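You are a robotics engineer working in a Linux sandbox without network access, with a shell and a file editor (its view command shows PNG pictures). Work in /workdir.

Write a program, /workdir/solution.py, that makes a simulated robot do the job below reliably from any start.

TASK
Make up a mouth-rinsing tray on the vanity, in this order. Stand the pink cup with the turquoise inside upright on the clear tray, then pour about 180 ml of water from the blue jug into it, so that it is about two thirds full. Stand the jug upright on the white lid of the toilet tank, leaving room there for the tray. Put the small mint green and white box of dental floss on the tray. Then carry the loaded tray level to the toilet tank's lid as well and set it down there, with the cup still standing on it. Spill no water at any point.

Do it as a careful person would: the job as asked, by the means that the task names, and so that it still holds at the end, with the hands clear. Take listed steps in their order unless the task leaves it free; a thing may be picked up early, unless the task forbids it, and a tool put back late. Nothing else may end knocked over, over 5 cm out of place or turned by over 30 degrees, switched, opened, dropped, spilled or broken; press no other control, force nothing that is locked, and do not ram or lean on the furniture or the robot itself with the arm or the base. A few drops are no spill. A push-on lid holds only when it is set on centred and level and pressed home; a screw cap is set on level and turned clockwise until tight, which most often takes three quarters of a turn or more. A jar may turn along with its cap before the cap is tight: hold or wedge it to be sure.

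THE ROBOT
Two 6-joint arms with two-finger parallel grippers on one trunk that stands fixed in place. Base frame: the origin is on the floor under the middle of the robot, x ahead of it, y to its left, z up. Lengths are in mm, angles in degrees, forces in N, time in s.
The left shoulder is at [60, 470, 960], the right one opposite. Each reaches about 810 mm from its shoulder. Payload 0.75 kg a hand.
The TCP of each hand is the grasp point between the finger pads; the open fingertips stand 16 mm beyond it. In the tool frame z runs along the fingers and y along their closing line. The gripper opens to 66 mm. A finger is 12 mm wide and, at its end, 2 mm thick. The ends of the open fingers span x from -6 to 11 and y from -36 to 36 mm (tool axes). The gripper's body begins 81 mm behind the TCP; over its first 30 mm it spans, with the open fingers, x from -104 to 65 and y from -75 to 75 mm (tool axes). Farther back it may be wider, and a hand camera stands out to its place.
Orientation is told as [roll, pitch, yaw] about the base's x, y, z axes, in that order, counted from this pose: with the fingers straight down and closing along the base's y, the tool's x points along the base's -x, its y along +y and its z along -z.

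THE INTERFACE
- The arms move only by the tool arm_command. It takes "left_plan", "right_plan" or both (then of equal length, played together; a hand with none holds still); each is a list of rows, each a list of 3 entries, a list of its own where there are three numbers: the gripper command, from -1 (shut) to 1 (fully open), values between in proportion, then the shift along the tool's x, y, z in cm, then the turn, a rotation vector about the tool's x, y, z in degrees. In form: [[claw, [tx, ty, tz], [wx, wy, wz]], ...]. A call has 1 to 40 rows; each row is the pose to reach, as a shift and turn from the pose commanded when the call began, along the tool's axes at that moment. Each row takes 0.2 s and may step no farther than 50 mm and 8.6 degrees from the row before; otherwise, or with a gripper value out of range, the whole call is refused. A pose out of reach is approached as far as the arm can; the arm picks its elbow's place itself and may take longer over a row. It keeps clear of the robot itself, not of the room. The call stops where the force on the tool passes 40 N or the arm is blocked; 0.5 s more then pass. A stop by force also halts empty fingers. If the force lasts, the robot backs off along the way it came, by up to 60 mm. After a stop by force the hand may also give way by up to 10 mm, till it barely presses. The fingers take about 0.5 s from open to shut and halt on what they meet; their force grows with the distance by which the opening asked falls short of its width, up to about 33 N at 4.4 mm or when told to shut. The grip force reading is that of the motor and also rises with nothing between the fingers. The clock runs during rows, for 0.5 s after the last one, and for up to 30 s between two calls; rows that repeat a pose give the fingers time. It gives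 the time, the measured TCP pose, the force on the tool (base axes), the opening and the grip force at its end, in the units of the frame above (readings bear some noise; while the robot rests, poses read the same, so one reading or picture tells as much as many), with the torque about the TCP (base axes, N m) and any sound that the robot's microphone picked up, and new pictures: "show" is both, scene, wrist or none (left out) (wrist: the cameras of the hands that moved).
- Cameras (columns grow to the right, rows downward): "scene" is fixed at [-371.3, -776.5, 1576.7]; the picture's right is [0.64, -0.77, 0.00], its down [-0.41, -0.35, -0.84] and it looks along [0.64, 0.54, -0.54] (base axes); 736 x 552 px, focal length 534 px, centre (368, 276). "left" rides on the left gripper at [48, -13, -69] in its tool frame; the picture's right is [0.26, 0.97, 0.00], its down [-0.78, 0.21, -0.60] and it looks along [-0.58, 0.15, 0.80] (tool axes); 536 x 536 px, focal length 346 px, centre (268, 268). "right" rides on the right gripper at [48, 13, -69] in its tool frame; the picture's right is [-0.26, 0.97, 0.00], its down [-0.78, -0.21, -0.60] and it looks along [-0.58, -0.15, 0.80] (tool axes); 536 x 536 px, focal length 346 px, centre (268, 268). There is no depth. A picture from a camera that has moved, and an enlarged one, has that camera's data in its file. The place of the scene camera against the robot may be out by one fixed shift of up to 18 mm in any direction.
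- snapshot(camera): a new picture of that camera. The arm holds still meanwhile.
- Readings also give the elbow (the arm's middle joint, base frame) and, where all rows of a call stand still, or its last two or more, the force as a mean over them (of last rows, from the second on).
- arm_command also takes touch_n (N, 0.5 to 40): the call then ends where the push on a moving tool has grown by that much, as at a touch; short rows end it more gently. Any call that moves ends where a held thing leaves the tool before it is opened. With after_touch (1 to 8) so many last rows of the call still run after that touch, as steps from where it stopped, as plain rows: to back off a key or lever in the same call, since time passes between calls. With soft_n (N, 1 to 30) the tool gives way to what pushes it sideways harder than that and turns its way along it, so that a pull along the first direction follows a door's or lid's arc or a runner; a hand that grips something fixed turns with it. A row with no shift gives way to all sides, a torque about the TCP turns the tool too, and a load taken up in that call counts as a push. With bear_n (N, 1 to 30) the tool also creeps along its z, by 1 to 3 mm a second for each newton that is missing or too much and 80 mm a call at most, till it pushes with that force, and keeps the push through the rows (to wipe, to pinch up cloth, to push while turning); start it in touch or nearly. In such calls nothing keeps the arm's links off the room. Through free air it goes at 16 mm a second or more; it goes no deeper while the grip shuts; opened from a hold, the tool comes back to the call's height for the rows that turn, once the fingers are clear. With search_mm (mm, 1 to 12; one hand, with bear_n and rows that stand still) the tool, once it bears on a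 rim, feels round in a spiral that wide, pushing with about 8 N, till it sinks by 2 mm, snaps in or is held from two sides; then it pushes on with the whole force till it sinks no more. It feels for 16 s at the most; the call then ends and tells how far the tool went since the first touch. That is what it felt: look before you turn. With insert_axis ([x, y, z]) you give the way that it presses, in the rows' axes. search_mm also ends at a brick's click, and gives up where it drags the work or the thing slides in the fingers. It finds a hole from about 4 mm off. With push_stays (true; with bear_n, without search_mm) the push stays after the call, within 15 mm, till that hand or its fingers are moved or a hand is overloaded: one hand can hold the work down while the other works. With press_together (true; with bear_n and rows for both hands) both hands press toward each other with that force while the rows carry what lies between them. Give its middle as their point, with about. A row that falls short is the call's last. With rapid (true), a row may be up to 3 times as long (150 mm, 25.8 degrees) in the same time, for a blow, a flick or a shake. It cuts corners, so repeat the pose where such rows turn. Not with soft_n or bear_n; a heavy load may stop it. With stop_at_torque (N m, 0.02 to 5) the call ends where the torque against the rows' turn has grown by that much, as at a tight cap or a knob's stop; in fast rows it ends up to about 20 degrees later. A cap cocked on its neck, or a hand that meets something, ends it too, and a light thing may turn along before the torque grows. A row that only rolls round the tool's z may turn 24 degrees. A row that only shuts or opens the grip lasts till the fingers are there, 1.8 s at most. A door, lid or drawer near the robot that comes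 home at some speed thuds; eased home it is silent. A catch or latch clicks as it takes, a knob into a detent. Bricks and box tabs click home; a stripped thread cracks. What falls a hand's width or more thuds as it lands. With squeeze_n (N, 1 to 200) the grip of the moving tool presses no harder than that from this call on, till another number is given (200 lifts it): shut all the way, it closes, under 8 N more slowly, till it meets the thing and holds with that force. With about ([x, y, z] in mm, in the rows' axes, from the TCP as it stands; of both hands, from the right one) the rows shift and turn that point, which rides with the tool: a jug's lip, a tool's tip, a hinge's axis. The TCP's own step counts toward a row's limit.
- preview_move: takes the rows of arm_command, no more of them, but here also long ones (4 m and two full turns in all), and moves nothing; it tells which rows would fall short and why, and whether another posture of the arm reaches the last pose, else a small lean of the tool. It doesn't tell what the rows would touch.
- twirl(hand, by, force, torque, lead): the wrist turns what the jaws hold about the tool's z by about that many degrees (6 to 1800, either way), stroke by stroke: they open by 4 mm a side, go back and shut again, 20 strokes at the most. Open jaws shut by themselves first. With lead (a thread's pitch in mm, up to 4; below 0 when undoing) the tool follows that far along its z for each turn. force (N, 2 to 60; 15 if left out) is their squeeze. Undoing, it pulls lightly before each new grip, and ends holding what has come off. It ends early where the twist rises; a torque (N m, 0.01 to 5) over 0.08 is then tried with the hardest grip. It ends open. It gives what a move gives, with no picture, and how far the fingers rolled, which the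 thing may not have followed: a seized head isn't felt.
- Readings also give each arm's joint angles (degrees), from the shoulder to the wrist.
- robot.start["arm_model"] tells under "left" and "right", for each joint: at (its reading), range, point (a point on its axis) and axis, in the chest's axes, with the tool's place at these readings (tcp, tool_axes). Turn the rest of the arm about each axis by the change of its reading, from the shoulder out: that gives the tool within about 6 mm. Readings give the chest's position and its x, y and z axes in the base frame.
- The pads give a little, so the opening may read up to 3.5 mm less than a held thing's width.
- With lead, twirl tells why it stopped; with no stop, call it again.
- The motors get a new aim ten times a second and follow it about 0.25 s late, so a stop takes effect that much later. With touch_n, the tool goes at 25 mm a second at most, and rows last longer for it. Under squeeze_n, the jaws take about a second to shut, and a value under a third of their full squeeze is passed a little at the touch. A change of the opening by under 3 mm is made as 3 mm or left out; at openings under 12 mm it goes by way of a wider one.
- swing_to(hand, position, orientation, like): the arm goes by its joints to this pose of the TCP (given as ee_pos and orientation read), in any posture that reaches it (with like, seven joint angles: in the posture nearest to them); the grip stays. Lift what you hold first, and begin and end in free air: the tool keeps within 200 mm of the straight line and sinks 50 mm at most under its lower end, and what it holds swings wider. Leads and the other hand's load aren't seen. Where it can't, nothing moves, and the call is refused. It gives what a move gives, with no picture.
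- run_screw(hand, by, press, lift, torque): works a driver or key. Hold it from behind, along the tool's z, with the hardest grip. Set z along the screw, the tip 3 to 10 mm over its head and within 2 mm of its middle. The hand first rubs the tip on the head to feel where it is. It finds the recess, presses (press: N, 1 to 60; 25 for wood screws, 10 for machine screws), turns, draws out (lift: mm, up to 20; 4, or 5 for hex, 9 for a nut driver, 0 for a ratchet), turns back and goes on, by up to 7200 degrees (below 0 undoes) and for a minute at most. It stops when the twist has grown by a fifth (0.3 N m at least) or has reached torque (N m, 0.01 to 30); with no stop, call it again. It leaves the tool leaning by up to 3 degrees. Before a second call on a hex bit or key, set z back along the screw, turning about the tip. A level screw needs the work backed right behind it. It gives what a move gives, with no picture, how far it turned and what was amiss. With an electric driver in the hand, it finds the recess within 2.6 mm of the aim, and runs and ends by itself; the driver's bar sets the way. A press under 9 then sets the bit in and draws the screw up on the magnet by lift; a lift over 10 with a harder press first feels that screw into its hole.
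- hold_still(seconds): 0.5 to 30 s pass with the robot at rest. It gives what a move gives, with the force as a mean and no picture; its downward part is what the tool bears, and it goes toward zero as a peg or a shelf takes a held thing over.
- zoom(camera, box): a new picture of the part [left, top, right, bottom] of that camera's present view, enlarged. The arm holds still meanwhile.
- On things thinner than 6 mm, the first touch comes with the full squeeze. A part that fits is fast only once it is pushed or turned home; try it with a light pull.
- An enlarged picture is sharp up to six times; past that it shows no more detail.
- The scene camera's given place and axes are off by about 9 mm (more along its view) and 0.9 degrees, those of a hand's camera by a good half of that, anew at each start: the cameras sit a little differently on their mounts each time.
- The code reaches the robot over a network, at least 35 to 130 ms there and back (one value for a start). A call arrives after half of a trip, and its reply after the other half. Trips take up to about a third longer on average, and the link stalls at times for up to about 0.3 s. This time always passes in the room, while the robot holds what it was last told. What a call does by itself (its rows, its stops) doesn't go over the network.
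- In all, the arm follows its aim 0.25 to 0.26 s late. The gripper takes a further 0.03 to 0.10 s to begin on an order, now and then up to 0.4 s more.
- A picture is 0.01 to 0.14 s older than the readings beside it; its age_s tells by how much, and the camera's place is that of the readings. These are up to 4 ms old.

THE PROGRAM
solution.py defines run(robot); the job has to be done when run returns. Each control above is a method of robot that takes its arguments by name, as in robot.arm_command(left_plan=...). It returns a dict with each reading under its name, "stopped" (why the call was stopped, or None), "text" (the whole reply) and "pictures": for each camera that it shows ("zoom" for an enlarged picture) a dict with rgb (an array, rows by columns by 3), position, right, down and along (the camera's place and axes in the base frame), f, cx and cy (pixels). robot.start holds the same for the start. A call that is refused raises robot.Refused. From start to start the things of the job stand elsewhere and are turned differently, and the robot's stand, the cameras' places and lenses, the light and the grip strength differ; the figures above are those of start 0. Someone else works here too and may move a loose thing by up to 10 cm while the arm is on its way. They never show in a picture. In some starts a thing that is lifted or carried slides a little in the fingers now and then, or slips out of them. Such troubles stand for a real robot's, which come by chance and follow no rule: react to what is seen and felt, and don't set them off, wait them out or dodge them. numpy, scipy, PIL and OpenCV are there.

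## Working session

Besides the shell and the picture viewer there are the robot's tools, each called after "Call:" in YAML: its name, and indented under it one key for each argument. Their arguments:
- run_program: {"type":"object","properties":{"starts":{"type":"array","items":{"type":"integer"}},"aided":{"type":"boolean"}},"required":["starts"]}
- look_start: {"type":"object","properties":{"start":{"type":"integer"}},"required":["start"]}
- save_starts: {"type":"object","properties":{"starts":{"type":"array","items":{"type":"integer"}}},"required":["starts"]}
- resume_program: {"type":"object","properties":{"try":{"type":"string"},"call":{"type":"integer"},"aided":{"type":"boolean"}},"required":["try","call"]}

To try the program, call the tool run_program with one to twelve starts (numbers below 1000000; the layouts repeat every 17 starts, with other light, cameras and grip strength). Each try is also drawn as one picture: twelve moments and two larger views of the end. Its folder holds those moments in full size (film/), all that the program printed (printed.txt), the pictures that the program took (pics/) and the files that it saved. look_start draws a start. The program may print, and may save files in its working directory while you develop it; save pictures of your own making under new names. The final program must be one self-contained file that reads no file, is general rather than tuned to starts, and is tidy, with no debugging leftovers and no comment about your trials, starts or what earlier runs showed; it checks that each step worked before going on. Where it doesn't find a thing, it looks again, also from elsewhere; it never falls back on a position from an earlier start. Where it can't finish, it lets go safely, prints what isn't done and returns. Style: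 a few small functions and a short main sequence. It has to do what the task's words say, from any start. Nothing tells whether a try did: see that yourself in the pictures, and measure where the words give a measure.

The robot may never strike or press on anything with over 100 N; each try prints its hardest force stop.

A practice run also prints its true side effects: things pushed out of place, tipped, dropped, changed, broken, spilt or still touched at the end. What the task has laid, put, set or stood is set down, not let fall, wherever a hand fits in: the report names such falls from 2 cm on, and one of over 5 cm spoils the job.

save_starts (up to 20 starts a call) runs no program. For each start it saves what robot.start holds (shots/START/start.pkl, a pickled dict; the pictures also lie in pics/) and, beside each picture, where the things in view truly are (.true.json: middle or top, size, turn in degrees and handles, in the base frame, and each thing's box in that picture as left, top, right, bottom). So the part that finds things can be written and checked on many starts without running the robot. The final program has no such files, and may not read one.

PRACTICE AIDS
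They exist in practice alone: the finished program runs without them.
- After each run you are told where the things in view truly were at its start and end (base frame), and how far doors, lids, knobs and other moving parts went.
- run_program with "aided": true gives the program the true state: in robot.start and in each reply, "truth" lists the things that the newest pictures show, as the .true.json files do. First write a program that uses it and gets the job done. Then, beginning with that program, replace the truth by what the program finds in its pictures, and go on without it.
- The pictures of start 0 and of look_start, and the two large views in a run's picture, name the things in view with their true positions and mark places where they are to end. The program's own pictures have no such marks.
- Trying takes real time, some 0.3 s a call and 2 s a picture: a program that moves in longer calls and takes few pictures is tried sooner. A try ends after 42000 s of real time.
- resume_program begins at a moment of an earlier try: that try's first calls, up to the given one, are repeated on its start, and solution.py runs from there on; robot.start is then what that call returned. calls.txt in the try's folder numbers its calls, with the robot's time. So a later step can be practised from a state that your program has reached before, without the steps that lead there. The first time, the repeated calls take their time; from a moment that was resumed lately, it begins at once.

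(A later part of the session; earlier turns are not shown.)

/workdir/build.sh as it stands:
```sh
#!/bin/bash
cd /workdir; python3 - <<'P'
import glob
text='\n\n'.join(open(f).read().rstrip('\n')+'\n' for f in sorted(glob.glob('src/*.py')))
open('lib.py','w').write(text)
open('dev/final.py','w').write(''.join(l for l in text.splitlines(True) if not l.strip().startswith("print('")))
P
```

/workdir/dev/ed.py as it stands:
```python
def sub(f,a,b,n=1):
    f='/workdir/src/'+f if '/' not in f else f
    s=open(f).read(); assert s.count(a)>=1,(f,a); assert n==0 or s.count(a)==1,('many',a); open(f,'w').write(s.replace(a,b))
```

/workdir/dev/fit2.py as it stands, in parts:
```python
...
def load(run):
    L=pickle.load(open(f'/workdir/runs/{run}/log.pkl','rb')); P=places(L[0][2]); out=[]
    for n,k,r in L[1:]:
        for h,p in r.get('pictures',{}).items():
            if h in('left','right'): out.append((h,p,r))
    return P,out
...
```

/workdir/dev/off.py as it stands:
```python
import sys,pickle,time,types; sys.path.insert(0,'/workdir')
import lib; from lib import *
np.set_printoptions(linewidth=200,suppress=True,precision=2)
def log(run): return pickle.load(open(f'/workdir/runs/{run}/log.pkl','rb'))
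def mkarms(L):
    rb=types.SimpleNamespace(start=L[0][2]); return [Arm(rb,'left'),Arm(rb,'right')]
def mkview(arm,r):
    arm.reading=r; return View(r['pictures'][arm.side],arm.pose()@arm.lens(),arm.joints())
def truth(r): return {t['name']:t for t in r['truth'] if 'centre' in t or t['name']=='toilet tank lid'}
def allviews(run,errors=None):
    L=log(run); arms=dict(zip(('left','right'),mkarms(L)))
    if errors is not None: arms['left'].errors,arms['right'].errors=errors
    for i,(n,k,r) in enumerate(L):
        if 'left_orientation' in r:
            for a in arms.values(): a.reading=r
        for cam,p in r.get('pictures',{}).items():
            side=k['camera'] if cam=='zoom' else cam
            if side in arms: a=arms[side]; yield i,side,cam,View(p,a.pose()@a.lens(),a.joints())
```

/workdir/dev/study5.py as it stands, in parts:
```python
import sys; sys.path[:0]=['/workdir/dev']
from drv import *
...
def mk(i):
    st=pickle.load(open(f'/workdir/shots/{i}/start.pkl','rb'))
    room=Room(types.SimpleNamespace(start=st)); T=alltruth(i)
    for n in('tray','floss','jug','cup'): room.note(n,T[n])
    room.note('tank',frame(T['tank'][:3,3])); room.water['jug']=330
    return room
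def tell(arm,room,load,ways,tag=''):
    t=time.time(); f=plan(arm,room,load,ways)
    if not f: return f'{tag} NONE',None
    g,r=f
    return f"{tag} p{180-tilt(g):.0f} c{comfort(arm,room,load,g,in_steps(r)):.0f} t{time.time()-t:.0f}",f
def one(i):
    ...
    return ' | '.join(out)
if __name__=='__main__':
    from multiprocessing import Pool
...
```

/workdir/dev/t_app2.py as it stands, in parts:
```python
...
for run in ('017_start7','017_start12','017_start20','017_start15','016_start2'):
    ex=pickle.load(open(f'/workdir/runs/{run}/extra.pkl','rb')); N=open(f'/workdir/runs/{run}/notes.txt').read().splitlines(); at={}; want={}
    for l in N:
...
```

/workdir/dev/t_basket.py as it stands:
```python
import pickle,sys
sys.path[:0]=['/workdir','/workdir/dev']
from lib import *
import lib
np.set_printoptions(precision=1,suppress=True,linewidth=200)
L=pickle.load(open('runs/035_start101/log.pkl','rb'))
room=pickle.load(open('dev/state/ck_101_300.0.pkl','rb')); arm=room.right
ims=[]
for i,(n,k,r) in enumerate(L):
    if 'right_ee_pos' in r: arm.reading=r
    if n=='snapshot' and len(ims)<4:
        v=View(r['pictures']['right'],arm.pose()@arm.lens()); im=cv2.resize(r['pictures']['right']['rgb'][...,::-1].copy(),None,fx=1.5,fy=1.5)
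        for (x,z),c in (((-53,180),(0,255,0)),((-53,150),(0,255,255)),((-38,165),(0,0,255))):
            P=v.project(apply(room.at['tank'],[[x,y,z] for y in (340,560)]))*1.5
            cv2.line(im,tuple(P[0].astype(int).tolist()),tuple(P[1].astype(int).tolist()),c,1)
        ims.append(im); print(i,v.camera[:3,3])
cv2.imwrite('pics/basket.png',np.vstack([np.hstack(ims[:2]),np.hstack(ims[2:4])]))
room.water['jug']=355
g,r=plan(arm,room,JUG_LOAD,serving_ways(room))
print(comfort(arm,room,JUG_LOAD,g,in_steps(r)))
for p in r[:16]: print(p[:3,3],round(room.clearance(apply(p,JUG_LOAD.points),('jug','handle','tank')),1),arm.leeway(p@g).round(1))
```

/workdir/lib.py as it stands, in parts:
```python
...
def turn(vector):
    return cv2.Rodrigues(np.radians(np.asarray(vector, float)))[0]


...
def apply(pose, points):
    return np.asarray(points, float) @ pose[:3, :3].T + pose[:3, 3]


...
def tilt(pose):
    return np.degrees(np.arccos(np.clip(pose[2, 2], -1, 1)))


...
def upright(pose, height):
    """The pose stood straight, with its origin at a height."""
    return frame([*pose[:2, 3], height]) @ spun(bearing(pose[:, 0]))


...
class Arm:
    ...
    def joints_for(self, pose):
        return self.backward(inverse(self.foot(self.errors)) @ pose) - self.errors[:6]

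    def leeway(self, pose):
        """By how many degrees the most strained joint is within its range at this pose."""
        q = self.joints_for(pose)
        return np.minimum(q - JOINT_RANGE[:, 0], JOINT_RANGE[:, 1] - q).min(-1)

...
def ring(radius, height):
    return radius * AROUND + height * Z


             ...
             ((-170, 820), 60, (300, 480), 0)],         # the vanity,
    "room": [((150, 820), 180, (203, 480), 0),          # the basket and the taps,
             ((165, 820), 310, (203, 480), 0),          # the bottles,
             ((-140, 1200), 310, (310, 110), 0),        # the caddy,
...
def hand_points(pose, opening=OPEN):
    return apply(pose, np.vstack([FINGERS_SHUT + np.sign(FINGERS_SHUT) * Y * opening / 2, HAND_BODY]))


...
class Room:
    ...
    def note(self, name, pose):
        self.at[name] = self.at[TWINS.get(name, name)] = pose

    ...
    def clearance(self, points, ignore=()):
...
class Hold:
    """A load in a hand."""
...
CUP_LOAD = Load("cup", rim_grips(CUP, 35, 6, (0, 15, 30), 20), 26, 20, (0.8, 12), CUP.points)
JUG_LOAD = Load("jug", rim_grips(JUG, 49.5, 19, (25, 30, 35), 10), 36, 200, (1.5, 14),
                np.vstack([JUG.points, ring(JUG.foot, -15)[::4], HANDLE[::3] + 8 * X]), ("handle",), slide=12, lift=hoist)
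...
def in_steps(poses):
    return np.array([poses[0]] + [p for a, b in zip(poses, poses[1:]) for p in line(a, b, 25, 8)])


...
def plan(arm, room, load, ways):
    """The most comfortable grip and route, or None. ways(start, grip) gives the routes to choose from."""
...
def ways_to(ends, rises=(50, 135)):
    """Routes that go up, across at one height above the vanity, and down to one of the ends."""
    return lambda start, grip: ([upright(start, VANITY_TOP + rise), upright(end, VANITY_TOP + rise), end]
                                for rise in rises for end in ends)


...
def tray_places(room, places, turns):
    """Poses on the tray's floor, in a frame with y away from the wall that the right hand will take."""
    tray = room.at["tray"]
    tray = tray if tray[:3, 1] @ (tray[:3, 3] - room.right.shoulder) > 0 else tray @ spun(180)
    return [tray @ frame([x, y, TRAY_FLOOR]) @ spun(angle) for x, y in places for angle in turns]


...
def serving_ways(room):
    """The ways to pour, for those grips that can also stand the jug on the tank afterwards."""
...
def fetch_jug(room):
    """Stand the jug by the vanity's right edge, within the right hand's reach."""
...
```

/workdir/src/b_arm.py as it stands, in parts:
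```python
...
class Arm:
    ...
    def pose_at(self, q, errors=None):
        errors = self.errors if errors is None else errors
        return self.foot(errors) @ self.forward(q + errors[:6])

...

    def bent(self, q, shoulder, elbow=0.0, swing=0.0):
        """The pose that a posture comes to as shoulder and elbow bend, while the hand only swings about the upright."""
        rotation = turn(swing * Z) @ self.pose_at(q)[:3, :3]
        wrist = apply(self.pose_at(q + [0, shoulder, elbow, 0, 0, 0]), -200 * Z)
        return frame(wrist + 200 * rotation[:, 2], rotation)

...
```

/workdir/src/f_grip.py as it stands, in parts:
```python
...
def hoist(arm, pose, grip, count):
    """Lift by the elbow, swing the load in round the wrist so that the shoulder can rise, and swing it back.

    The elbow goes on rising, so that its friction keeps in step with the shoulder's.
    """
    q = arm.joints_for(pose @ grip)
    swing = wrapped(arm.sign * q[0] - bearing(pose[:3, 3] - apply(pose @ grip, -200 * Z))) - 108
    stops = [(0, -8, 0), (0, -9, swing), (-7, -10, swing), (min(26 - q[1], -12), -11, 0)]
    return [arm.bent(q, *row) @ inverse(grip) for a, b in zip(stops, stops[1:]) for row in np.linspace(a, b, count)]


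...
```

View /workdir/pics/basket.png

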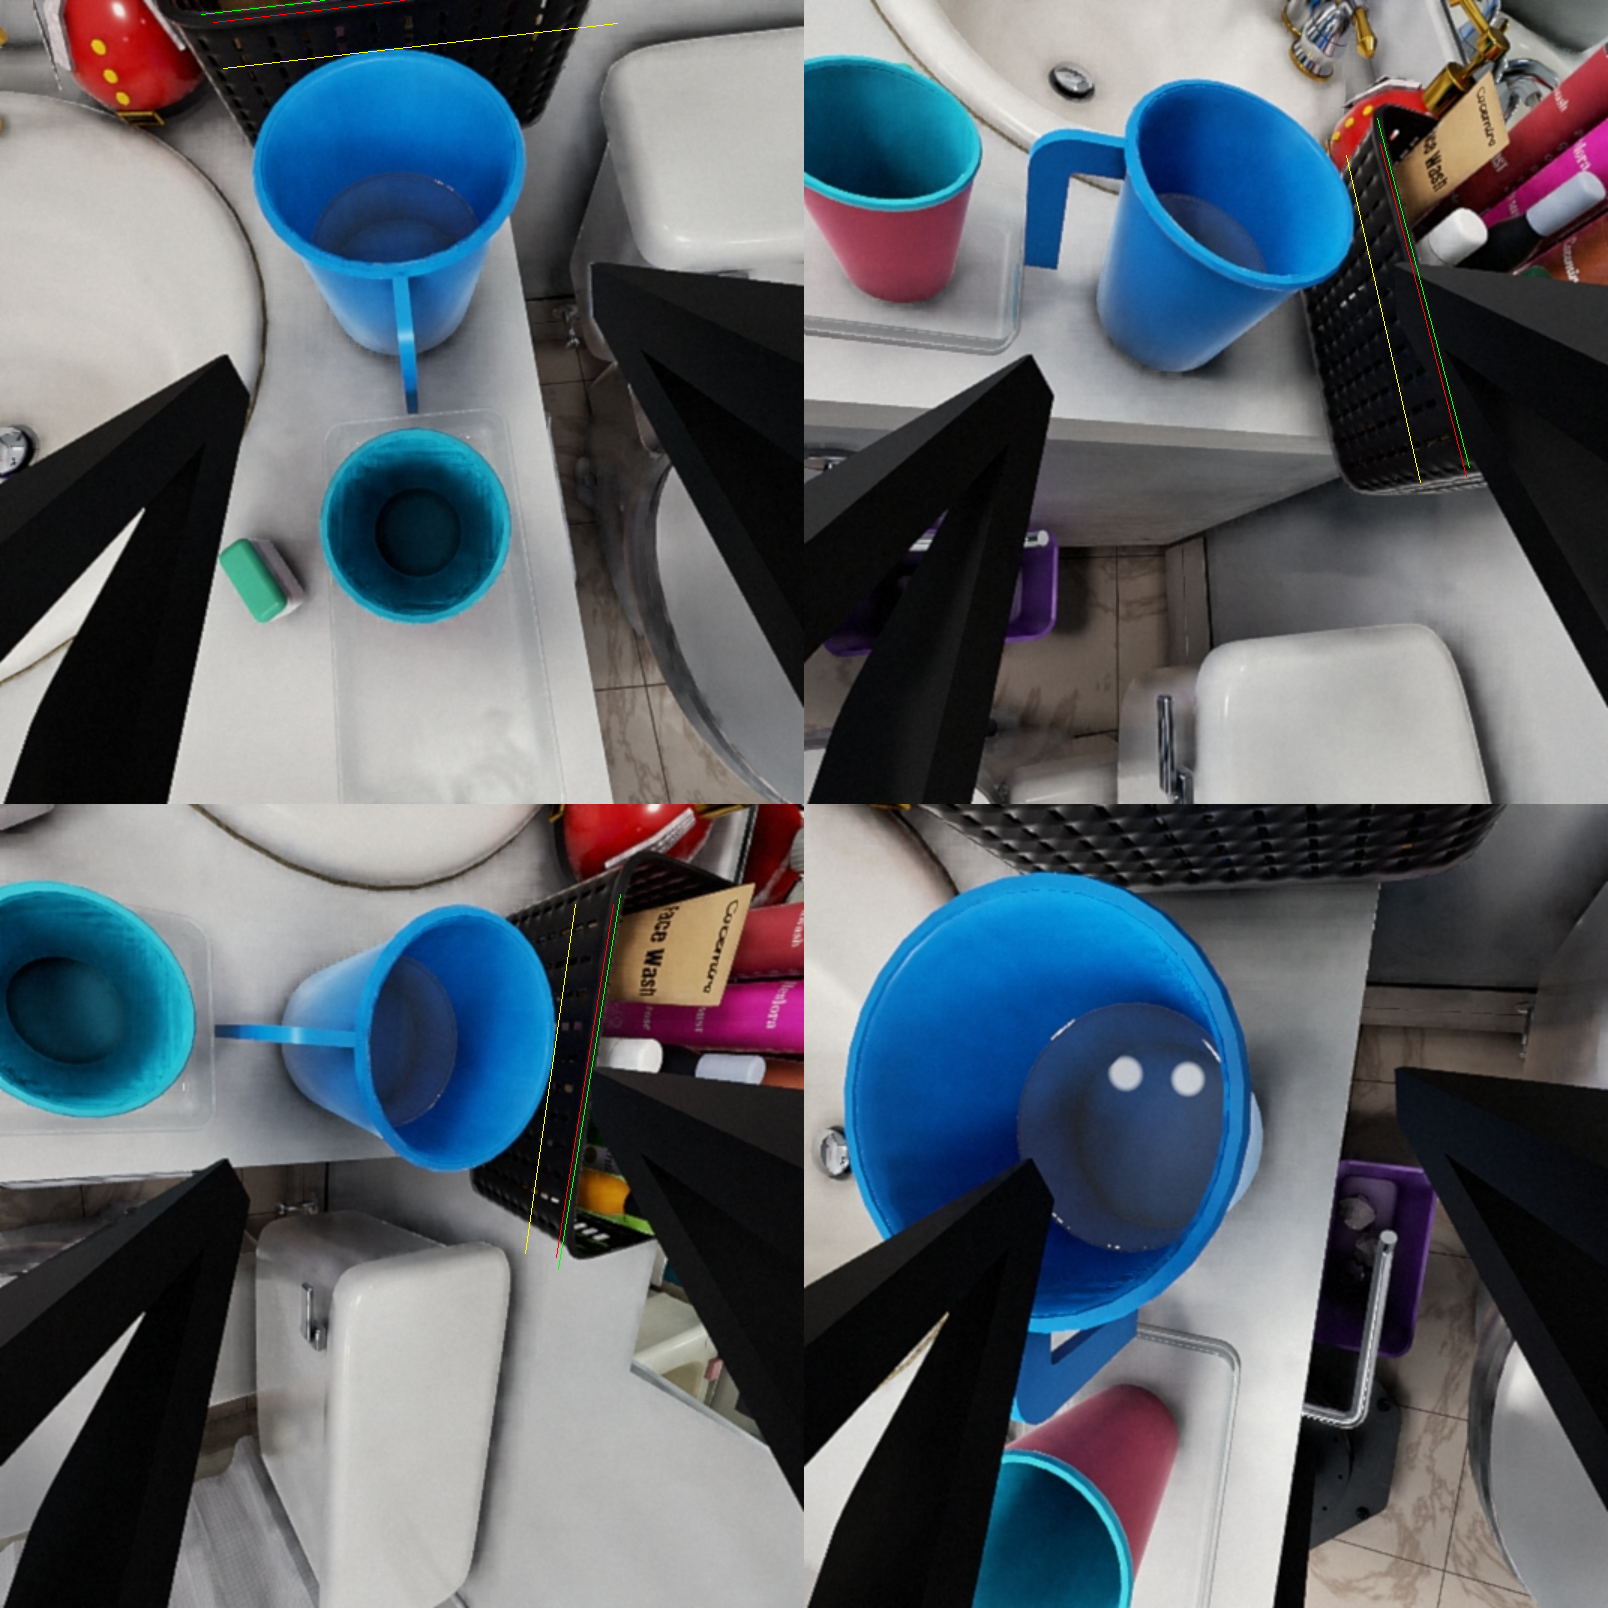

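```bash
cd /workdir && cat > dev/study9.py <<'E'
import sys; sys.path[:0]=['/workdir/dev']
from study5 import *
import lib
from t_tau import grav
def parts(arm,room,load,g,r):
    r=in_steps(r); c=(load.name,*load.along); H=r@g
    def who(P,ign):
        d={n:room.clearance(P,[m for m in room.at if m!=n]) for n in room.at if n not in ign}
        n=min(d,key=d.get); return f"{d[n]:.0f}{n}"
    return f"p{180-tilt(g):.0f} lee{arm.leeway(H).min():.0f} hand {who(np.vstack([hand_points(p,load.opening/2) for p in H]),c)} load {who(np.vstack([apply(p,load.points) for p in r[2:] if tilt(p)<5]),(*c,'tank'))} tipped {who(np.vstack([apply(p,load.points) for p in r[2:]]),(*c,'tank','cup'))}"
def one(i):
    room=mk(i); left,right=room.left,room.right; out=[str(i)]; t=time.time()
    s,f=tell(left,room,CUP_LOAD,ways_to(tray_places(room,[(35,7)],range(0,360,20))),'cup'); room.note('cup',f[1][-1])
    f=plan(right,room,JUG_LOAD,serving_ways(room))
    if not f:
        def take(arm,room,load,ways):
            f=plan(arm,room,load,ways); out.append('FETCH '+arm.side+' '+parts(arm,room,load,*f)); arm.hold=Hold(load,f[0],0,{}); arm.goal=arm.joints_for(f[1][1]@f[0])
        def put(arm,room,route): arm.hold=None; room.note('jug',route[-1])
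        lib.take,lib.put=take,put
        try: lib.fetch_jug(room)
        except Trouble as e: return ' | '.join(out+[str(e)])
        f=plan(right,room,JUG_LOAD,serving_ways(room))
    out.append(parts(right,room,JUG_LOAD,*f))
    return ' | '.join(out)+f' t{time.time()-t:.0f}'
if __name__=='__main__':
    from multiprocessing import Pool
    for r in Pool(2).imap(one,map(int,sys.argv[1:]) if sys.argv[1:] else range(17)): print(r)
E
python3 dev/study9.py; sed -n 1,40p dev/study5.py
```

```text
0 | p30 lee11 hand 30cup load 11tray tipped 11tray t4
1 | p25 lee10 hand 38cup load 11tray tipped 9tray t4
2 | p25 lee12 hand 35cup load 12tray tipped 12tray t8
3 | p30 lee12 hand 52room load 11tray tipped 10tray t5
4 | p35 lee8 hand 25cup load 11tray tipped 9tray t6
5 | p25 lee10 hand 38cup load 11tray tipped 9tray t4
6 | p25 lee10 hand 38cup load 11tray tipped 9tray t4
7 | p35 lee4 hand 24cup load 11tray tipped 9tray t4
8 | p25 lee19 hand 35cup load 11tray tipped 10tray t8
9 | p25 lee10 hand 38cup load 11tray tipped 9tray t4
10 | p25 lee13 hand 33cup load 11tray tipped 11tray t6
11 | p35 lee4 hand 24cup load 11tray tipped 9tray t4
12 | FETCH left p35 lee7 hand 36room load 14tray tipped 14tray | p30 lee14 hand 24cup load 11tray tipped 11tray t13
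13 | p35 lee5 hand 24cup load 11tray tipped 9tray t2
14 | FETCH left p25 lee18 hand 21cup load 14tray tipped 14tray | p25 lee11 hand 24cup load 11tray tipped 10tray t23
15 | FETCH left p35 lee14 hand 19cup load 14tray tipped 14tray | p35 lee6 hand 21cup load 11tray tipped 9tray t9
16 | p35 lee4 hand 24cup load 11tray tipped 9tray t4
import sys; sys.path[:0]=['/workdir/dev']
from drv import *
import types,itertools,dataclasses
np.set_printoptions(linewidth=220,suppress=True,precision=0)
END=dataclasses.replace(FLOSS_LOAD,grips=list(wall_grips(32*Z,0,(0,15,30,45),0)),opening=58)
def mk(i):
    st=pickle.load(open(f'/workdir/shots/{i}/start.pkl','rb'))
    room=Room(types.SimpleNamespace(start=st)); T=alltruth(i)
    for n in('tray','floss','jug','cup'): room.note(n,T[n])
    room.note('tank',frame(T['tank'][:3,3])); room.water['jug']=330
    return room
def tell(arm,room,load,ways,tag=''):
    t=time.time(); f=plan(arm,room,load,ways)
    if not f: return f'{tag} NONE',None
    g,r=f
    return f"{tag} p{180-tilt(g):.0f} c{comfort(arm,room,load,g,in_steps(r)):.0f} t{time.time()-t:.0f}",f
def one(i):
    room=mk(i); left,right=room.left,room.right; out=[str(i)]
    s,f=tell(left,room,CUP_LOAD,ways_to(tray_places(room,[(35,7)],range(0,360,20))),'cup'); out.append(s); room.note('cup',f[1][-1])
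    pw,tw=pour_ways(room),ways_to_tank(room)
    def ways(start,grip):
        stows=[route[-1]@grip for route in tw(start,grip)]
        return pw(start,grip) if right.leeway(np.array(stows)).max()>3 else []
    s,f=tell(right,room,JUG_LOAD,ways,'jug'); out.append(s)
    if f:
        right.hold=Hold(JUG_LOAD,f[0],0,{}); right.goal=right.joints_for(f[1][3]@f[0]); del room.at['jug'],room.at['handle']
        s,f=tell(right,room,JUG_LOAD,tw,'stow'); out.append(s); right.hold=None
    room.note('jug',f[1][-1] if f else tank_places(room,(-10,),-160,(90,))[0])
    s,f=tell(left,room,FLOSS_LOAD,ways_to(tray_places(room,[(-62,0)],(90,270,70,110,250,290))),'floss'); out.append(s); room.note('floss',f[1][-1])
    s,f=tell(right,room,TRAY_LOAD,ways_to(tank_places(room,(-10,-28),50,(90,270)),(35,)),f'tray'); out.append(s+('' if not f else f" {(inverse(room.at['tank'])@f[1][-1])[0,3]:.0f} {bearing(f[1][-1][:,0]):.0f} g{f[0][:2,3]} lee {right.leeway(f[1]@f[0])} hb {bearing(room.at['jug'][:,0]):.0f}"))
    return ' | '.join(out)
if __name__=='__main__':
    from multiprocessing import Pool
    for r in Pool(2).imap(one,range(17)): print(r)
```

```bash
cd /workdir && python3 - <<'E'
import sys; sys.path.insert(0,'dev')
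from ed import sub
sub('/workdir/dev/study9.py',"""load {who(np.vstack([apply(p,load.points) for p in r[2:] if tilt(p)<5]),(*c,'tank'))}""","""load {who(np.vstack([apply(p,DENSE) for p in r[:] if tilt(p)<5]),(*c,'tank','tray','cup'))} {who(np.vstack([apply(p,load.points) for p in r[:] if tilt(p)<5]),(*c,'tank','tray','room'))}""")
sub('/workdir/dev/study9.py',"def parts(","DENSE=np.vstack([ring(44.7+10.9*h/121,h) for h in range(0,122,6)]+[ring(59.3,123),HANDLE+8*X])\ndef parts(")
E
python3 dev/study9.py
```

```text
0 | p30 lee11 hand 30cup load 16room 20cup tipped 11tray t4
1 | p25 lee10 hand 38cup load 23room 16cup tipped 9tray t5
2 | p25 lee12 hand 35cup load 16room 20cup tipped 12tray t8
3 | p30 lee12 hand 52room load 24room 15cup tipped 10tray t5
4 | p35 lee8 hand 25cup load 27room 21cup tipped 9tray t6
5 | p25 lee10 hand 38cup load 23room 16cup tipped 9tray t4
6 | p25 lee10 hand 38cup load 23room 16cup tipped 9tray t5
7 | p35 lee4 hand 24cup load 16room 20cup tipped 9tray t4
8 | p25 lee19 hand 35cup load 31room 20cup tipped 10tray t8
9 | p25 lee10 hand 38cup load 23room 16cup tipped 9tray t4
10 | p25 lee13 hand 33cup load 26room 20cup tipped 11tray t6
11 | p35 lee4 hand 24cup load 16room 20cup tipped 9tray t4
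12 | FETCH left p35 lee7 hand 36room load 39room 28cup tipped 14tray | p30 lee14 hand 24cup load 38stand 21cup tipped 11tray t13
13 | p35 lee5 hand 24cup load 17room 20cup tipped 9tray t2
14 | FETCH left p25 lee18 hand 21cup load 40room 34cup tipped 14tray | p25 lee11 hand 24cup load 35stand 20cup tipped 10tray t22
15 | FETCH left p35 lee14 hand 19cup load 38room 33cup tipped 14tray | p35 lee6 hand 21cup load 38room 21cup tipped 9tray t9
16 | p35 lee4 hand 24cup load 16room 20cup tipped 9tray t4
```

```bash
cd /workdir && cp -r src dev/old/src_ctx6 && python3 - <<'E'
import sys; sys.path.insert(0,'dev')
from ed import sub
sub('b_arm.py','''    def bent(self, q, shoulder, elbow=0.0, swing=0.0):
        """The pose that a posture comes to as shoulder and elbow bend, while the hand only swings about the upright."""
        rotation = turn(swing * Z) @ self.pose_at(q)[:3, :3]
        wrist = apply(self.pose_at(q + [0, shoulder, elbow, 0, 0, 0]), -200 * Z)
''','''    def bent(self, q, shoulder, elbow=0.0, swing=0.0, slew=0.0):
        """The pose that a posture comes to as the arm bends and slews, while the hand only swings about the upright."""
        rotation = turn((swing + self.sign * slew) * Z) @ self.pose_at(q)[:3, :3]
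        wrist = apply(self.pose_at(q + [slew, shoulder, elbow, 0, 0, 0]), -200 * Z)
''')
sub('f_grip.py','''    The elbow goes on rising, so that its friction keeps in step with the shoulder's.
''','''    The elbow goes on rising, so that its friction keeps in step with the shoulder's, and the arm slews off the basket.
''')
sub('f_grip.py','''    stops = [(0, -8, 0), (0, -9, swing), (-7, -10, swing), (min(26 - q[1], -12), -11, 0)]''',
'''    stops = [(0, -8, 0, 0), (0, -9, swing, 6), (-7, -10, swing, 6), (min(26 - q[1], -12), -11, 0, 6)]''')
E
./build.sh; python3 dev/t_basket.py | tail -17; python3 dev/study9.py
```

```text
3.5012916683845248
[527.5  26.7 780. ] 17.0 14.5
[531.8  31.5 821.4] 25.8 6.5
[556.5  -4.9 822.6] 19.0 6.3
[556.2 -52.5 823.8] 19.3 6.0
[528.7 -99.  825. ] 46.4 5.8
[ 477.4 -132.5  826.2] 64.7 5.5
[ 477.4 -132.5  826.2] 64.7 5.5
[ 474.7 -135.8  844.7] 71.9 5.3
[ 471.5 -139.7  863. ] 74.8 5.0
[ 468.  -144.   881.1] 78.3 4.8
[ 464.2 -148.7  899. ] 82.2 4.5
[ 464.2 -148.7  899. ] 82.2 4.5
[ 496.2 -114.7  935.3] 84.0 4.3
[500.2 -68.4 970.6] 85.3 4.0
[ 472.7  -24.  1004.6] 112.1 3.8
[ 417.4    4.4 1037.2] 152.2 3.5
0 | p35 lee16 hand 28cup load 23room 20cup tipped 11tray t4
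1 | p25 lee10 hand 38cup load 25room 20cup tipped 9tray t5
2 | p25 lee12 hand 35cup load 39room 20cup tipped 12tray t8
3 | p30 lee12 hand 54room load 34room 20cup tipped 10tray t6
4 | p35 lee13 hand 25cup load 9room 21cup tipped 9tray t5
5 | p25 lee10 hand 38cup load 25room 20cup tipped 9tray t5
6 | p25 lee10 hand 38cup load 25room 20cup tipped 9tray t5
7 | p35 lee5 hand 45cup load 20room 20cup tipped 9tray t4
8 | p25 lee21 hand 35cup load 17room 20cup tipped 10tray t8
9 | p25 lee10 hand 38cup load 25room 20cup tipped 9tray t4
10 | p25 lee13 hand 36cup load 13room 20cup tipped 11tray t6
11 | p35 lee5 hand 45cup load 20room 20cup tipped 9tray t4
12 | FETCH left p35 lee7 hand 36room load 39room 28cup tipped 14tray | p30 lee14 hand 24cup load 38stand 21cup tipped 11tray t13
13 | p35 lee5 hand 24cup load 27room 20cup tipped 9tray t2
14 | FETCH left p25 lee18 hand 21cup load 40room 34cup tipped 14tray | p25 lee11 hand 24cup load 35stand 20cup tipped 10tray t22
15 | FETCH left p35 lee14 hand 19cup load 38room 33cup tipped 14tray | p35 lee6 hand 21cup load 49room 21cup tipped 9tray t9
16 | p35 lee5 hand 45cup load 20room 20cup tipped 9tray t4
```

```bash
cd /workdir && python3 - <<'E'
import sys; sys.path.insert(0,'dev')
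from ed import sub
sub('e_plan.py','''((150, 820), 180, (203, 480), 0)''','''((140, 820), 180, (203, 480), 0)''')
sub('e_plan.py','''((165, 820), 310, (203, 480), 0)''','''((155, 820), 310, (203, 480), 0)''')
E
./build.sh; python3 dev/t_basket.py | tail -17 | head -5; python3 dev/study9.py; python3 dev/study7.py > /tmp/s7_new.txt; cp lib.py /tmp/lib_new.py; cp runs/035_start101/lib.py lib.py;  python3 dev/study7.py > /tmp/s7_old.txt; ./build.sh; paste -d'\n' /tmp/s7_old.txt /tmp/s7_new.txt | sed 's/FETCH[^|]*|//' | cut -c1-170
```

```text
3.5012916683845248
[527.5  26.7 780. ] 17.0 14.5
[531.8  31.5 821.4] 25.8 6.5
[556.5  -4.9 822.6] 9.0 6.3
[556.2 -52.5 823.8] 9.3 6.0
0 | p35 lee16 hand 28cup load 14room 20cup tipped 11tray t4
1 | p25 lee10 hand 38cup load 16room 20cup tipped 9tray t5
2 | p25 lee12 hand 35cup load 29room 20cup tipped 12tray t8
3 | p30 lee12 hand 44room load 24room 20cup tipped 10tray t5
4 | p35 lee11 hand 25cup load 22room 20cup tipped 9tray t5
5 | p25 lee10 hand 38cup load 16room 20cup tipped 9tray t5
6 | p25 lee10 hand 38cup load 16room 20cup tipped 9tray t5
7 | p35 lee5 hand 45cup load 11room 20cup tipped 9room t4
8 | p25 lee19 hand 35cup load 32room 20cup tipped 10tray t8
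9 | p25 lee10 hand 38cup load 16room 20cup tipped 9tray t5
10 | p30 lee17 hand 32cup load 10room 20cup tipped 10room t7
11 | p35 lee5 hand 45cup load 11room 20cup tipped 9room t4
12 | FETCH left p35 lee7 hand 26room load 30room 28cup tipped 14tray | p30 lee14 hand 24cup load 38stand 21cup tipped 11tray t12
13 | p35 lee5 hand 24cup load 18room 20cup tipped 9tray t2
14 | FETCH left p25 lee18 hand 21cup load 33room 34cup tipped 14tray | p25 lee11 hand 24cup load 35stand 20cup tipped 10tray t21
15 | FETCH left p35 lee14 hand 19cup load 31room 33cup tipped 14tray | p35 lee6 hand 21cup load 43room 21cup tipped 9tray t9
16 | p35 lee5 hand 45cup load 11room 20cup tipped 9room t4
0 | right t0 p30 at162 c11 q[43.32 61.86] S 11.3 11.4 10.5 9.8 9.7 7.5 7.7 8.4 9.3 9.9 10.4 | stow p30 c11 t0 q[40.7  79.25] t5
0 | right t0 p35 at160 c11 q[41.75 66.66] S 11.2 11.3 10.4 9.9 9.9 7.4 7.6 8.2 9.0 9.6 10.2 | stow p35 c11 t0 q[40.9  80.95] t4
1 | right t0 p25 at-89 c9 q[42.78 61.28] S 11.1 11.3 10.2 9.6 9.7 8.0 8.1 8.5 9.2 9.8 10.3 | stow p25 c11 t0 q[41.18 76.58] t4
1 | right t0 p25 at-79 c9 q[42.69 61.46] S 11.2 11.3 10.2 9.7 9.6 7.9 8.1 8.5 9.2 9.8 10.3 | stow p25 c11 t0 q[41.23 76.49] t5
2 | right t0 p25 at150 c12 q[41.34 63.95] S 11.0 11.2 10.4 9.7 9.7 10.2 10.3 9.3 8.5 8.3 8.3 | stow p25 c12 t0 q[41.78 75.43] t8
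2 | right t0 p25 at150 c12 q[41.34 63.95] S 11.0 11.2 10.4 9.7 9.7 10.2 10.3 9.3 8.5 8.3 8.3 | stow p25 c12 t0 q[41.78 75.43] t8
3 | right t0 p30 at-81 c10 q[41.94 64.44] S 11.1 11.2 10.1 9.8 9.8 6.6 6.6 7.3 8.3 9.1 9.9 | stow p30 c11 t0 q[44.42 72.05] t6
3 | right t0 p30 at-81 c10 q[41.94 64.44] S 11.1 11.2 10.1 9.8 9.7 6.3 6.6 7.3 8.3 9.1 9.9 | stow p30 c11 t0 q[44.42 72.05] t5
4 | right t0 p35 at135 c8 q[45.82 59.04] S 11.6 11.7 10.7 9.8 9.7 10.7 10.8 10.2 9.9 9.9 10.0 | stow p35 c11 t0 q[41.48 79.81] t6
4 | right t0 p35 at145 c9 q[44.05 62.36] S 11.4 11.6 10.6 9.9 9.8 10.7 10.8 10.2 9.9 9.9 10.0 | stow p35 c11 t0 q[41.15 80.47] t5
5 | right t0 p25 at-89 c9 q[42.78 61.28] S 11.1 11.3 10.2 9.6 9.7 8.0 8.1 8.5 9.2 9.8 10.3 | stow p25 c11 t0 q[41.18 76.58] t4
5 | right t0 p25 at-79 c9 q[42.69 61.46] S 11.2 11.3 10.2 9.7 9.6 7.9 8.1 8.5 9.2 9.8 10.3 | stow p25 c11 t0 q[41.23 76.49] t5
6 | right t0 p25 at-89 c9 q[42.78 61.28] S 11.1 11.3 10.2 9.6 9.7 8.0 8.1 8.5 9.2 9.8 10.3 | stow p25 c11 t0 q[41.18 76.58] t5
6 | right t0 p25 at-79 c9 q[42.69 61.46] S 11.2 11.3 10.2 9.7 9.6 7.9 8.1 8.5 9.2 9.8 10.3 | stow p25 c11 t0 q[41.23 76.49] t5
7 | right t0 p35 at-74 c4 q[47.73 55.41] S 11.7 11.8 10.5 9.7 9.7 8.7 8.7 9.1 9.9 10.4 10.9 | stow p35 c11 t0 q[46.04 70.88] t4
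7 | right t0 p35 at-64 c5 q[47.5  55.85] S 11.7 11.8 10.5 9.7 9.6 8.5 8.7 9.1 9.9 10.4 10.9 | stow p35 c11 t0 q[43.41 76.04] t5
8 | right t0 p25 at146 c10 q[38.   70.04] S 10.7 10.8 10.1 9.8 9.8 8.3 8.5 8.7 9.2 9.7 10.1 | stow p25 c11 t0 q[41.96 75.1 ] t8
8 | right t0 p25 at146 c10 q[38.   70.04] S 10.7 10.8 10.1 9.8 9.8 8.3 8.5 8.7 9.2 9.7 10.1 | stow p25 c11 t0 q[41.96 75.1 ] t9
9 | right t0 p25 at-89 c9 q[42.78 61.28] S 11.1 11.3 10.2 9.6 9.7 8.0 8.1 8.5 9.2 9.8 10.3 | stow p25 c11 t0 q[41.18 76.58] t6
9 | right t0 p25 at-79 c9 q[42.69 61.46] S 11.2 11.3 10.2 9.7 9.6 7.9 8.1 8.5 9.2 9.8 10.3 | stow p25 c11 t0 q[41.23 76.49] t5
10 | right t0 p25 at150 c11 q[40.62 65.27] S 11.0 11.1 10.3 9.7 9.7 7.0 7.2 7.9 8.8 9.5 10.1 | stow p25 c11 t0 q[41.96 75.1 ] t7
10 | right t0 p30 at158 c10 q[38.   71.67] S 10.7 10.9 10.1 9.9 9.9 6.9 7.1 7.7 8.6 9.3 9.9 | stow p30 c11 t0 q[40.87 78.94] t8
11 | right t0 p35 at-74 c4 q[47.73 55.41] S 11.7 11.8 10.5 9.7 9.7 8.7 8.7 9.1 9.9 10.4 10.9 | stow p35 c11 t0 q[46.04 70.88] t4
11 | right t0 p35 at-64 c5 q[47.5  55.85] S 11.7 11.8 10.5 9.7 9.6 8.5 8.7 9.1 9.9 10.4 10.9 | stow p35 c11 t0 q[43.41 76.04] t4
12 |  to [496.   3.] hb 140 | right t0 p30 at171 c11 q[41.6  65.06] S 11.1 11.2 10.4 9.8 9.7 9.0 9.2 9.4 9.9 10.3 10.6 | stow p30 c4 t0 q[47.52 66.02] t14
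12 |  to [496.   3.] hb 140 | right t0 p30 at171 c11 q[41.6  65.06] S 11.1 11.2 10.4 9.8 9.7 9.0 9.2 9.4 9.9 10.3 10.6 | stow p30 c4 t0 q[47.52 66.02] t13
13 | right t0 p35 at-74 c5 q[47.66 55.56] S 11.7 11.8 10.5 9.7 9.7 8.7 8.8 9.0 9.5 10.0 10.5 | stow p35 c11 t0 q[49.74 63.61] t2
13 | right t0 p35 at-74 c5 q[47.66 55.56] S 11.7 11.8 10.5 9.7 9.6 8.6 8.8 9.0 9.5 10.0 10.5 | stow p35 c11 t0 q[49.74 63.61] t2
14 |  to [491.   3.] hb 114 | right t0 p25 at167 c10 q[42.48 61.83] S 11.1 11.3 10.5 9.7 9.6 9.4 9.5 9.7 10.1 10.5 10.9 | stow p25 c11 t0 q[39.45 79.89] t24
14 |  to [491.   3.] hb 114 | right t0 p25 at167 c10 q[42.48 61.83] S 11.1 11.3 10.5 9.7 9.6 9.4 9.5 9.7 10.1 10.5 10.9 | stow p25 c11 t0 q[39.45 79.89] t23
15 |  to [541.   3.] hb -94 | right t0 p35 at155 c6 q[46.93 56.92] S 11.7 11.8 10.8 9.7 9.6 10.3 10.4 10.3 10.4 10.7 10.9 | stow p35 c11 t0 q[46.33 70.32] t12
15 |  to [541.   3.] hb -94 | right t0 p35 at155 c6 q[46.93 56.92] S 11.7 11.8 10.8 9.7 9.6 10.3 10.4 10.3 10.4 10.7 10.9 | stow p35 c11 t0 q[46.33 70.32] t10
16 | right t0 p35 at-74 c4 q[47.73 55.41] S 11.7 11.8 10.5 9.7 9.7 8.7 8.7 9.1 9.9 10.4 10.9 | stow p35 c11 t0 q[46.04 70.88] t5
16 | right t0 p35 at-64 c5 q[47.5  55.85] S 11.7 11.8 10.5 9.7 9.6 8.5 8.7 9.1 9.9 10.4 10.9 | stow p35 c11 t0 q[43.41 76.04] t5
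```

```bash
cd /workdir && grep -H -E 'Trouble|approach.*None' runs/0[12]*/notes.txt runs/03[01]*/notes.txt | sed 's#runs/##; s#/notes.txt##' | cut -c1-150 | grep -v 'not to be seen' | tail -50; awk 'length>120' dev/final.py
```

```text
017_start7:[91 291s] approach jug 40.27459405669657 None
017_start7:[101 322s] approach jug 40.27459405669657 None
017_start7:[111 352s] approach jug 40.27459405669657 None
017_start7:[118 371s] Trouble: the jug is not where it was seen
017_start7:[151 483s] approach jug 40.27459405669657 None
017_start7:[161 514s] approach jug 40.27459405669657 None
017_start7:[171 544s] approach jug 40.27459405669657 None
017_start7:[178 564s] Trouble: the jug is not where it was seen
017_start7:[211 675s] approach jug 40.27459405669657 None
017_start7:[221 706s] approach jug 40.27459405669657 None
017_start7:[231 737s] approach jug 40.27459405669657 None
017_start7:[238 756s] Trouble: the jug is not where it was seen
018_start12:[97 295s] Trouble: the right arm was stopped: stopped in row 5 (right hand): the force on the tool passed its limit at 40 N (the readings 
018_start12:[98 296s] Trouble: the right arm was stopped: stopped in row 3 (right hand): the force on the tool passed its limit at 40 N (the readings 
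018_start12:[99 297s] Trouble: the right arm was stopped: stopped in row 3 (right hand): the force on the tool passed its limit at 40 N (the readings 
018_start13:[99 294s] Trouble: the right arm was stopped: stopped in row 4 (right hand): the force on the tool passed its limit at 40 N (the readings 
018_start13:[100 296s] Trouble: the right arm was stopped: stopped in row 7 (right hand): the force on the tool passed its limit at 40 N (the readings
018_start13:[101 297s] Trouble: the right arm was stopped: stopped in row 4 (right hand): the force on the tool passed its limit at 40 N (the readings
018_start15:[97 296s] Trouble: the left arm was stopped: stopped in row 5 (left hand): the force on the tool passed its limit at 40 N (the readings ar
018_start15:[98 297s] Trouble: the left arm was stopped: stopped in row 3 (left hand): the force on the tool passed its limit at 40 N (the readings ar
018_start15:[99 298s] Trouble: the left arm was stopped: stopped in row 3 (left hand): the force on the tool passed its limit at 40 N (the readings ar
018_start20:[186 548s] approach tray 26.80595711854727 None
018_start20:[199 594s] approach tray 14.106044260566364 None
018_start20:[212 641s] approach tray 14.106044260566364 None
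018_start20:[223 680s] Trouble: the tray is not where it was seen
018_start20:[264 812s] Trouble: no way to carry the cup
018_start20:[301 932s] Trouble: no way to take the cup
018_start22:[180 492s] Trouble: the right arm was stopped: stopped in row 8 (right hand): the held thing left the tool; the commanded pose is now the 
018_start7:[112 334s] Trouble: the jug is not in the fingers
021_start12:[99 313s] Trouble: the left arm was stopped: stopped in row 3 (left hand): the force on the tool passed its limit at 40 N (the readings ar
021_start12:[100 315s] Trouble: the left arm was stopped: stopped in row 4 (left hand): the force on the tool passed its limit at 40 N (the readings a
021_start12:[101 316s] Trouble: the left arm was stopped: stopped in row 4 (left hand): the force on the tool passed its limit at 40 N (the readings a
021_start15:[124 370s] Trouble: the right arm was stopped: stopped in row 5 (right hand): the force on the tool passed its limit at 40 N (the readings
021_start15:[125 371s] Trouble: the right arm was stopped: stopped in row 3 (right hand): the force on the tool passed its limit at 40 N (the readings
021_start15:[126 373s] Trouble: the right arm was stopped: stopped in row 4 (right hand): the force on the tool passed its limit at 40 N (the readings
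024_start15:[50 403s] Trouble: the cup is not where it was seen
026_start29:[100 330s] Trouble: the left arm was stopped: stopped in row 34 (left hand): the arm was blocked (hand on something outside); the commande
026_start29:[100 330s] Trouble: no way to carry the jug
026_start29:[100 330s] Trouble: no way to carry the jug
027_start44:[200 598s] Trouble: the right arm was stopped: stopped in row 12 (right hand): the held thing left the tool; the commanded pose is now the
027_start44:[215 617s] Trouble: nothing to stand the tray on
027_start44:[230 637s] Trouble: nothing to stand the tray on
028_start44:[18 590s] Trouble: the right arm was stopped: stopped in row 7 (right hand): the held thing left the tool; the commanded pose is now the m
028_start44:[70 750s] Trouble: the right arm was stopped: stopped in row 14 (right hand): the held thing left the tool; the commanded pose is now the 
029_start44:[92 756s] Trouble the right arm was stopped: stopped in row 1 (right hand): the force on the tool passed its limit at 40 N (the readings a
031_start101:[104 353s] Trouble: the right arm was stopped: stopped in row 26 (right hand): the held thing left the tool; the commanded pose is now th
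031_start113:[57 200s] Trouble: the left arm was stopped: stopped in row 7 (left hand): the force on the tool passed its limit at 41 N (the readings a
031_start209:[56 187s] Trouble: the cup is not in the fingers
031_start512:[200 621s] Trouble: the right arm was stopped: stopped in row 10 (right hand): the held thing left the tool; the commanded pose is now th
031_start723:[129 387s] Trouble: the jug has slid to the fingers' ends
        self.sag, self.drag = np.zeros(6), 0.0      # what has been learnt of the joints' give, and the rising shoulder's
            rows += [(lens.centre + lens.focal * local[:, :2] / local[:, 2:] - pixels).ravel() / 1.5, error / ERROR_SIZE]
    return np.array([[x * length, y * width, height] for x in np.linspace(-0.5, 0.5, 7) for y in np.linspace(-0.5, 0.5, 7)])
    moments = cv2.GaussianBlur(np.dstack([across ** 2 - down ** 2, 2 * across * down, across ** 2 + down ** 2]), (0, 0), 2)
                np.vstack([JUG.points, ring(JUG.foot, -15)[::4], HANDLE[::3] + 8 * X]), ("handle",), slide=12, lift=hoist)
    views = survey(left, room, points, 1, (42, 50), (270, 320), towards + np.array([-90, -75, -60, -45, 45, 60, 75, 90]))
```

```bash
cd /workdir && head -32 runs/031_start209/notes.txt | cut -c1-150; echo; head -40 runs/031_start113/notes.txt | cut -c1-150; cat runs/032_start113/notes.txt runs/032_start113/printed.txt | head -30; sed -n 48,62p runs/034_start209/calls.txt; sed -n 48,58p runs/031_start209/calls.txt
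```

```text
[0 0s] note tank [ 690. -480.  720.] 0 
[0 0s] STEP get_bearings real 0s
[2 0s] note cup [302.5 127.3 780. ] 0 
[2 0s] note jug [525.8  -9.2 780. ] 0 
[32 98s] misfit 2.1234125641454002
[32 98s] note cup [300.6 123.2 780. ] 0 
[32 98s] note jug [519.3 -22.4 780. ] -180 
[32 98s] note floss [234.5 278.9 780. ] -73 
[32 98s] STEP look_around real 127s
[39 132s] tank score 0.5176660195377788
[39 132s] note tank [ 675. -495.  720.] 0 
[44 151s] tray score 0.4613267660991129
[44 151s] tray score 0.38733914758085575
[44 151s] note tray [329.8 -21.2 780. ] 0 
[49 169s] note floss [234.7 278.3 780. ] -74 
[49 169s] STEP stand_cup real 206s
[51 176s] approach cup 6.960963026248521 [-0.4  0.5  0. ]
[55 185s] width 0.0
[56 187s] Trouble: the cup is not in the fingers
[56 187s] STEP recover real 232s
[65 217s] tray score 0.44470557827177254
[65 217s] tray score 0.4271810534131537
[65 217s] note tray [328.2 -21.2 780. ] 0 
[114 383s] Trouble: the cup is not to be seen
[114 383s] STEP recover real 515s
[121 410s] tray score 0.43683257116772334
[121 410s] tray score 0.41472282776093056
[121 410s] note tray [327.8 -21.2 780. ] 0 
[170 573s] Trouble: the cup is not to be seen
[170 573s] STEP recover real 792s
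[177 600s] tray score 0.42864055792269684
[177 600s] tray score 0.4366842597061461

[0 0s] note tank [ 690. -480.  720.] 0 
[0 0s] STEP get_bearings real 0s
[2 0s] note cup [271.9 177.2 780. ] 0 
[2 0s] note jug [530.8  44.8 780. ] 0 
[32 98s] misfit 1.8247173045787088
[32 98s] note cup [259.9 183.8 780. ] 0 
[32 98s] note jug [518.7  30.9 780. ] -180 
[32 98s] note floss [369.2 143.2 780. ] 49 
[32 98s] STEP look_around real 127s
[39 138s] tank score 0.5221774117744539
[39 138s] note tank [ 675.  -447.5  720. ] 0 
[44 156s] tray score 0.40091531496428057
[44 156s] tray score 0.44179631010775794
[44 156s] note tray [327.8  30.  780. ] 0 
[51 180s] note floss [369.4 141.8 780. ] 50 
[51 180s] STEP stand_cup real 218s
[54 194s] approach cup 6.960963026248521 [-0.2 -0.1  0. ]
[57 200s] Trouble: the left arm was stopped: stopped in row 7 (left hand): the force on the tool passed its limit at 41 N (the readings are from after
[57 200s] STEP recover real 246s
[66 226s] tray score 0.3755287195809716
[66 226s] tray score 0.46002435395458
[66 226s] note tray [327.8  30.  780. ] 0 
[72 249s] note cup [323.8 114.6 780. ] 0 
[79 274s] note cup [323.4 115.5 780. ] 0 
[84 294s] note floss [371. 144. 780.] 47 
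[92 326s] note jug [518.4  31.1 780. ] -180 
[92 326s] STEP stand_cup real 427s
[95 344s] approach cup 6.960963026248521 [-0.1  0.2  0. ]
[99 352s] width 2.0
[104 364s] tray score 0.44446581889856224
[104 364s] tray score 0.5297184627480523
[104 364s] note tray [328.6  29.2 780. ] 0 
[109 382s] lower -6 [ 1.3  0.5 -0.4]
[110 383s] lower -2 [ 1.   0.4 -0.5]
[111 384s] lower 2 [1.3 0.2 0.4]
[112 386s] lower 6 [ 2.1 -0.7  3.8]
[113 387s] lower 10 [ 2.5 -1.6  7.9]
[122 408s] note cup [368.1  33.3 780. ] -60 
[128 431s] tray score 0.2656242691161274
[128 431s] tray score 0.2969972740429407
[2 194s] 44 [242.3, 140.6, 936.9] [-4.2, 9.6, -0.9] ([262.0, 183.0, 825.0], 0)
[3 194s] approach cup 6.960963026248521 [-0.2 -0.2  0. ]
[4 196s] 5 [242.4, 140.3, 937.0] [-3.8, 9.5, -0.9] ([262.0, 183.0, 825.0], 0)
[5 198s] 8 [244.3, 144.2, 890.0] [-0.3, -2.4, 5.5] ([275.0, 131.0, 825.0], 0)
[6 198s] seen None
[7 199s] 1 [244.3, 144.4, 889.7] [-0.2, -1.4, 5.6] ([275.0, 131.0, 825.0], 0)
[8 199s] seen None
[9 200s] 1 [244.3, 144.6, 889.5] [-1.0, -0.9, 5.0] ([275.0, 131.0, 825.0], 0)
[10 200s] seen None
[11 200s] 1 [244.4, 144.6, 889.5] [-1.0, -0.4, 5.1] ([275.0, 131.0, 825.0], 0)
[12 200s] seen None
[13 201s] 1 [244.4, 144.8, 889.4] [-0.8, -0.8, 5.1] ([275.0, 131.0, 825.0], 0)
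[14 201s] seen None
[15 202s] 1 [244.5, 144.9, 889.2] [-1.1, -0.1, 4.7] ([275.0, 131.0, 825.0], 0)

48 166.7 s arm_command
49 166.8 s snapshot
50 173.8 s arm_command
51 173.9 s snapshot
52 176.2 s arm_command
53 178.6 s arm_command
54 178.7 s snapshot
55 181.1 s arm_command
56 183.3 s arm_command
57 185.9 s arm_command
58 190.7 s arm_command
59 190.8 s snapshot
60 199.6 s arm_command
61 201.7 s arm_command
62 201.8 s snapshot
48 168.8 s arm_command
49 168.9 s snapshot
50 175.6 s arm_command
51 175.7 s snapshot
52 178.0 s arm_command
53 180.3 s arm_command
54 182.3 s arm_command
55 184.6 s arm_command
56 187.2 s arm_command
57 189.0 s arm_command
58 191.7 s arm_command
```

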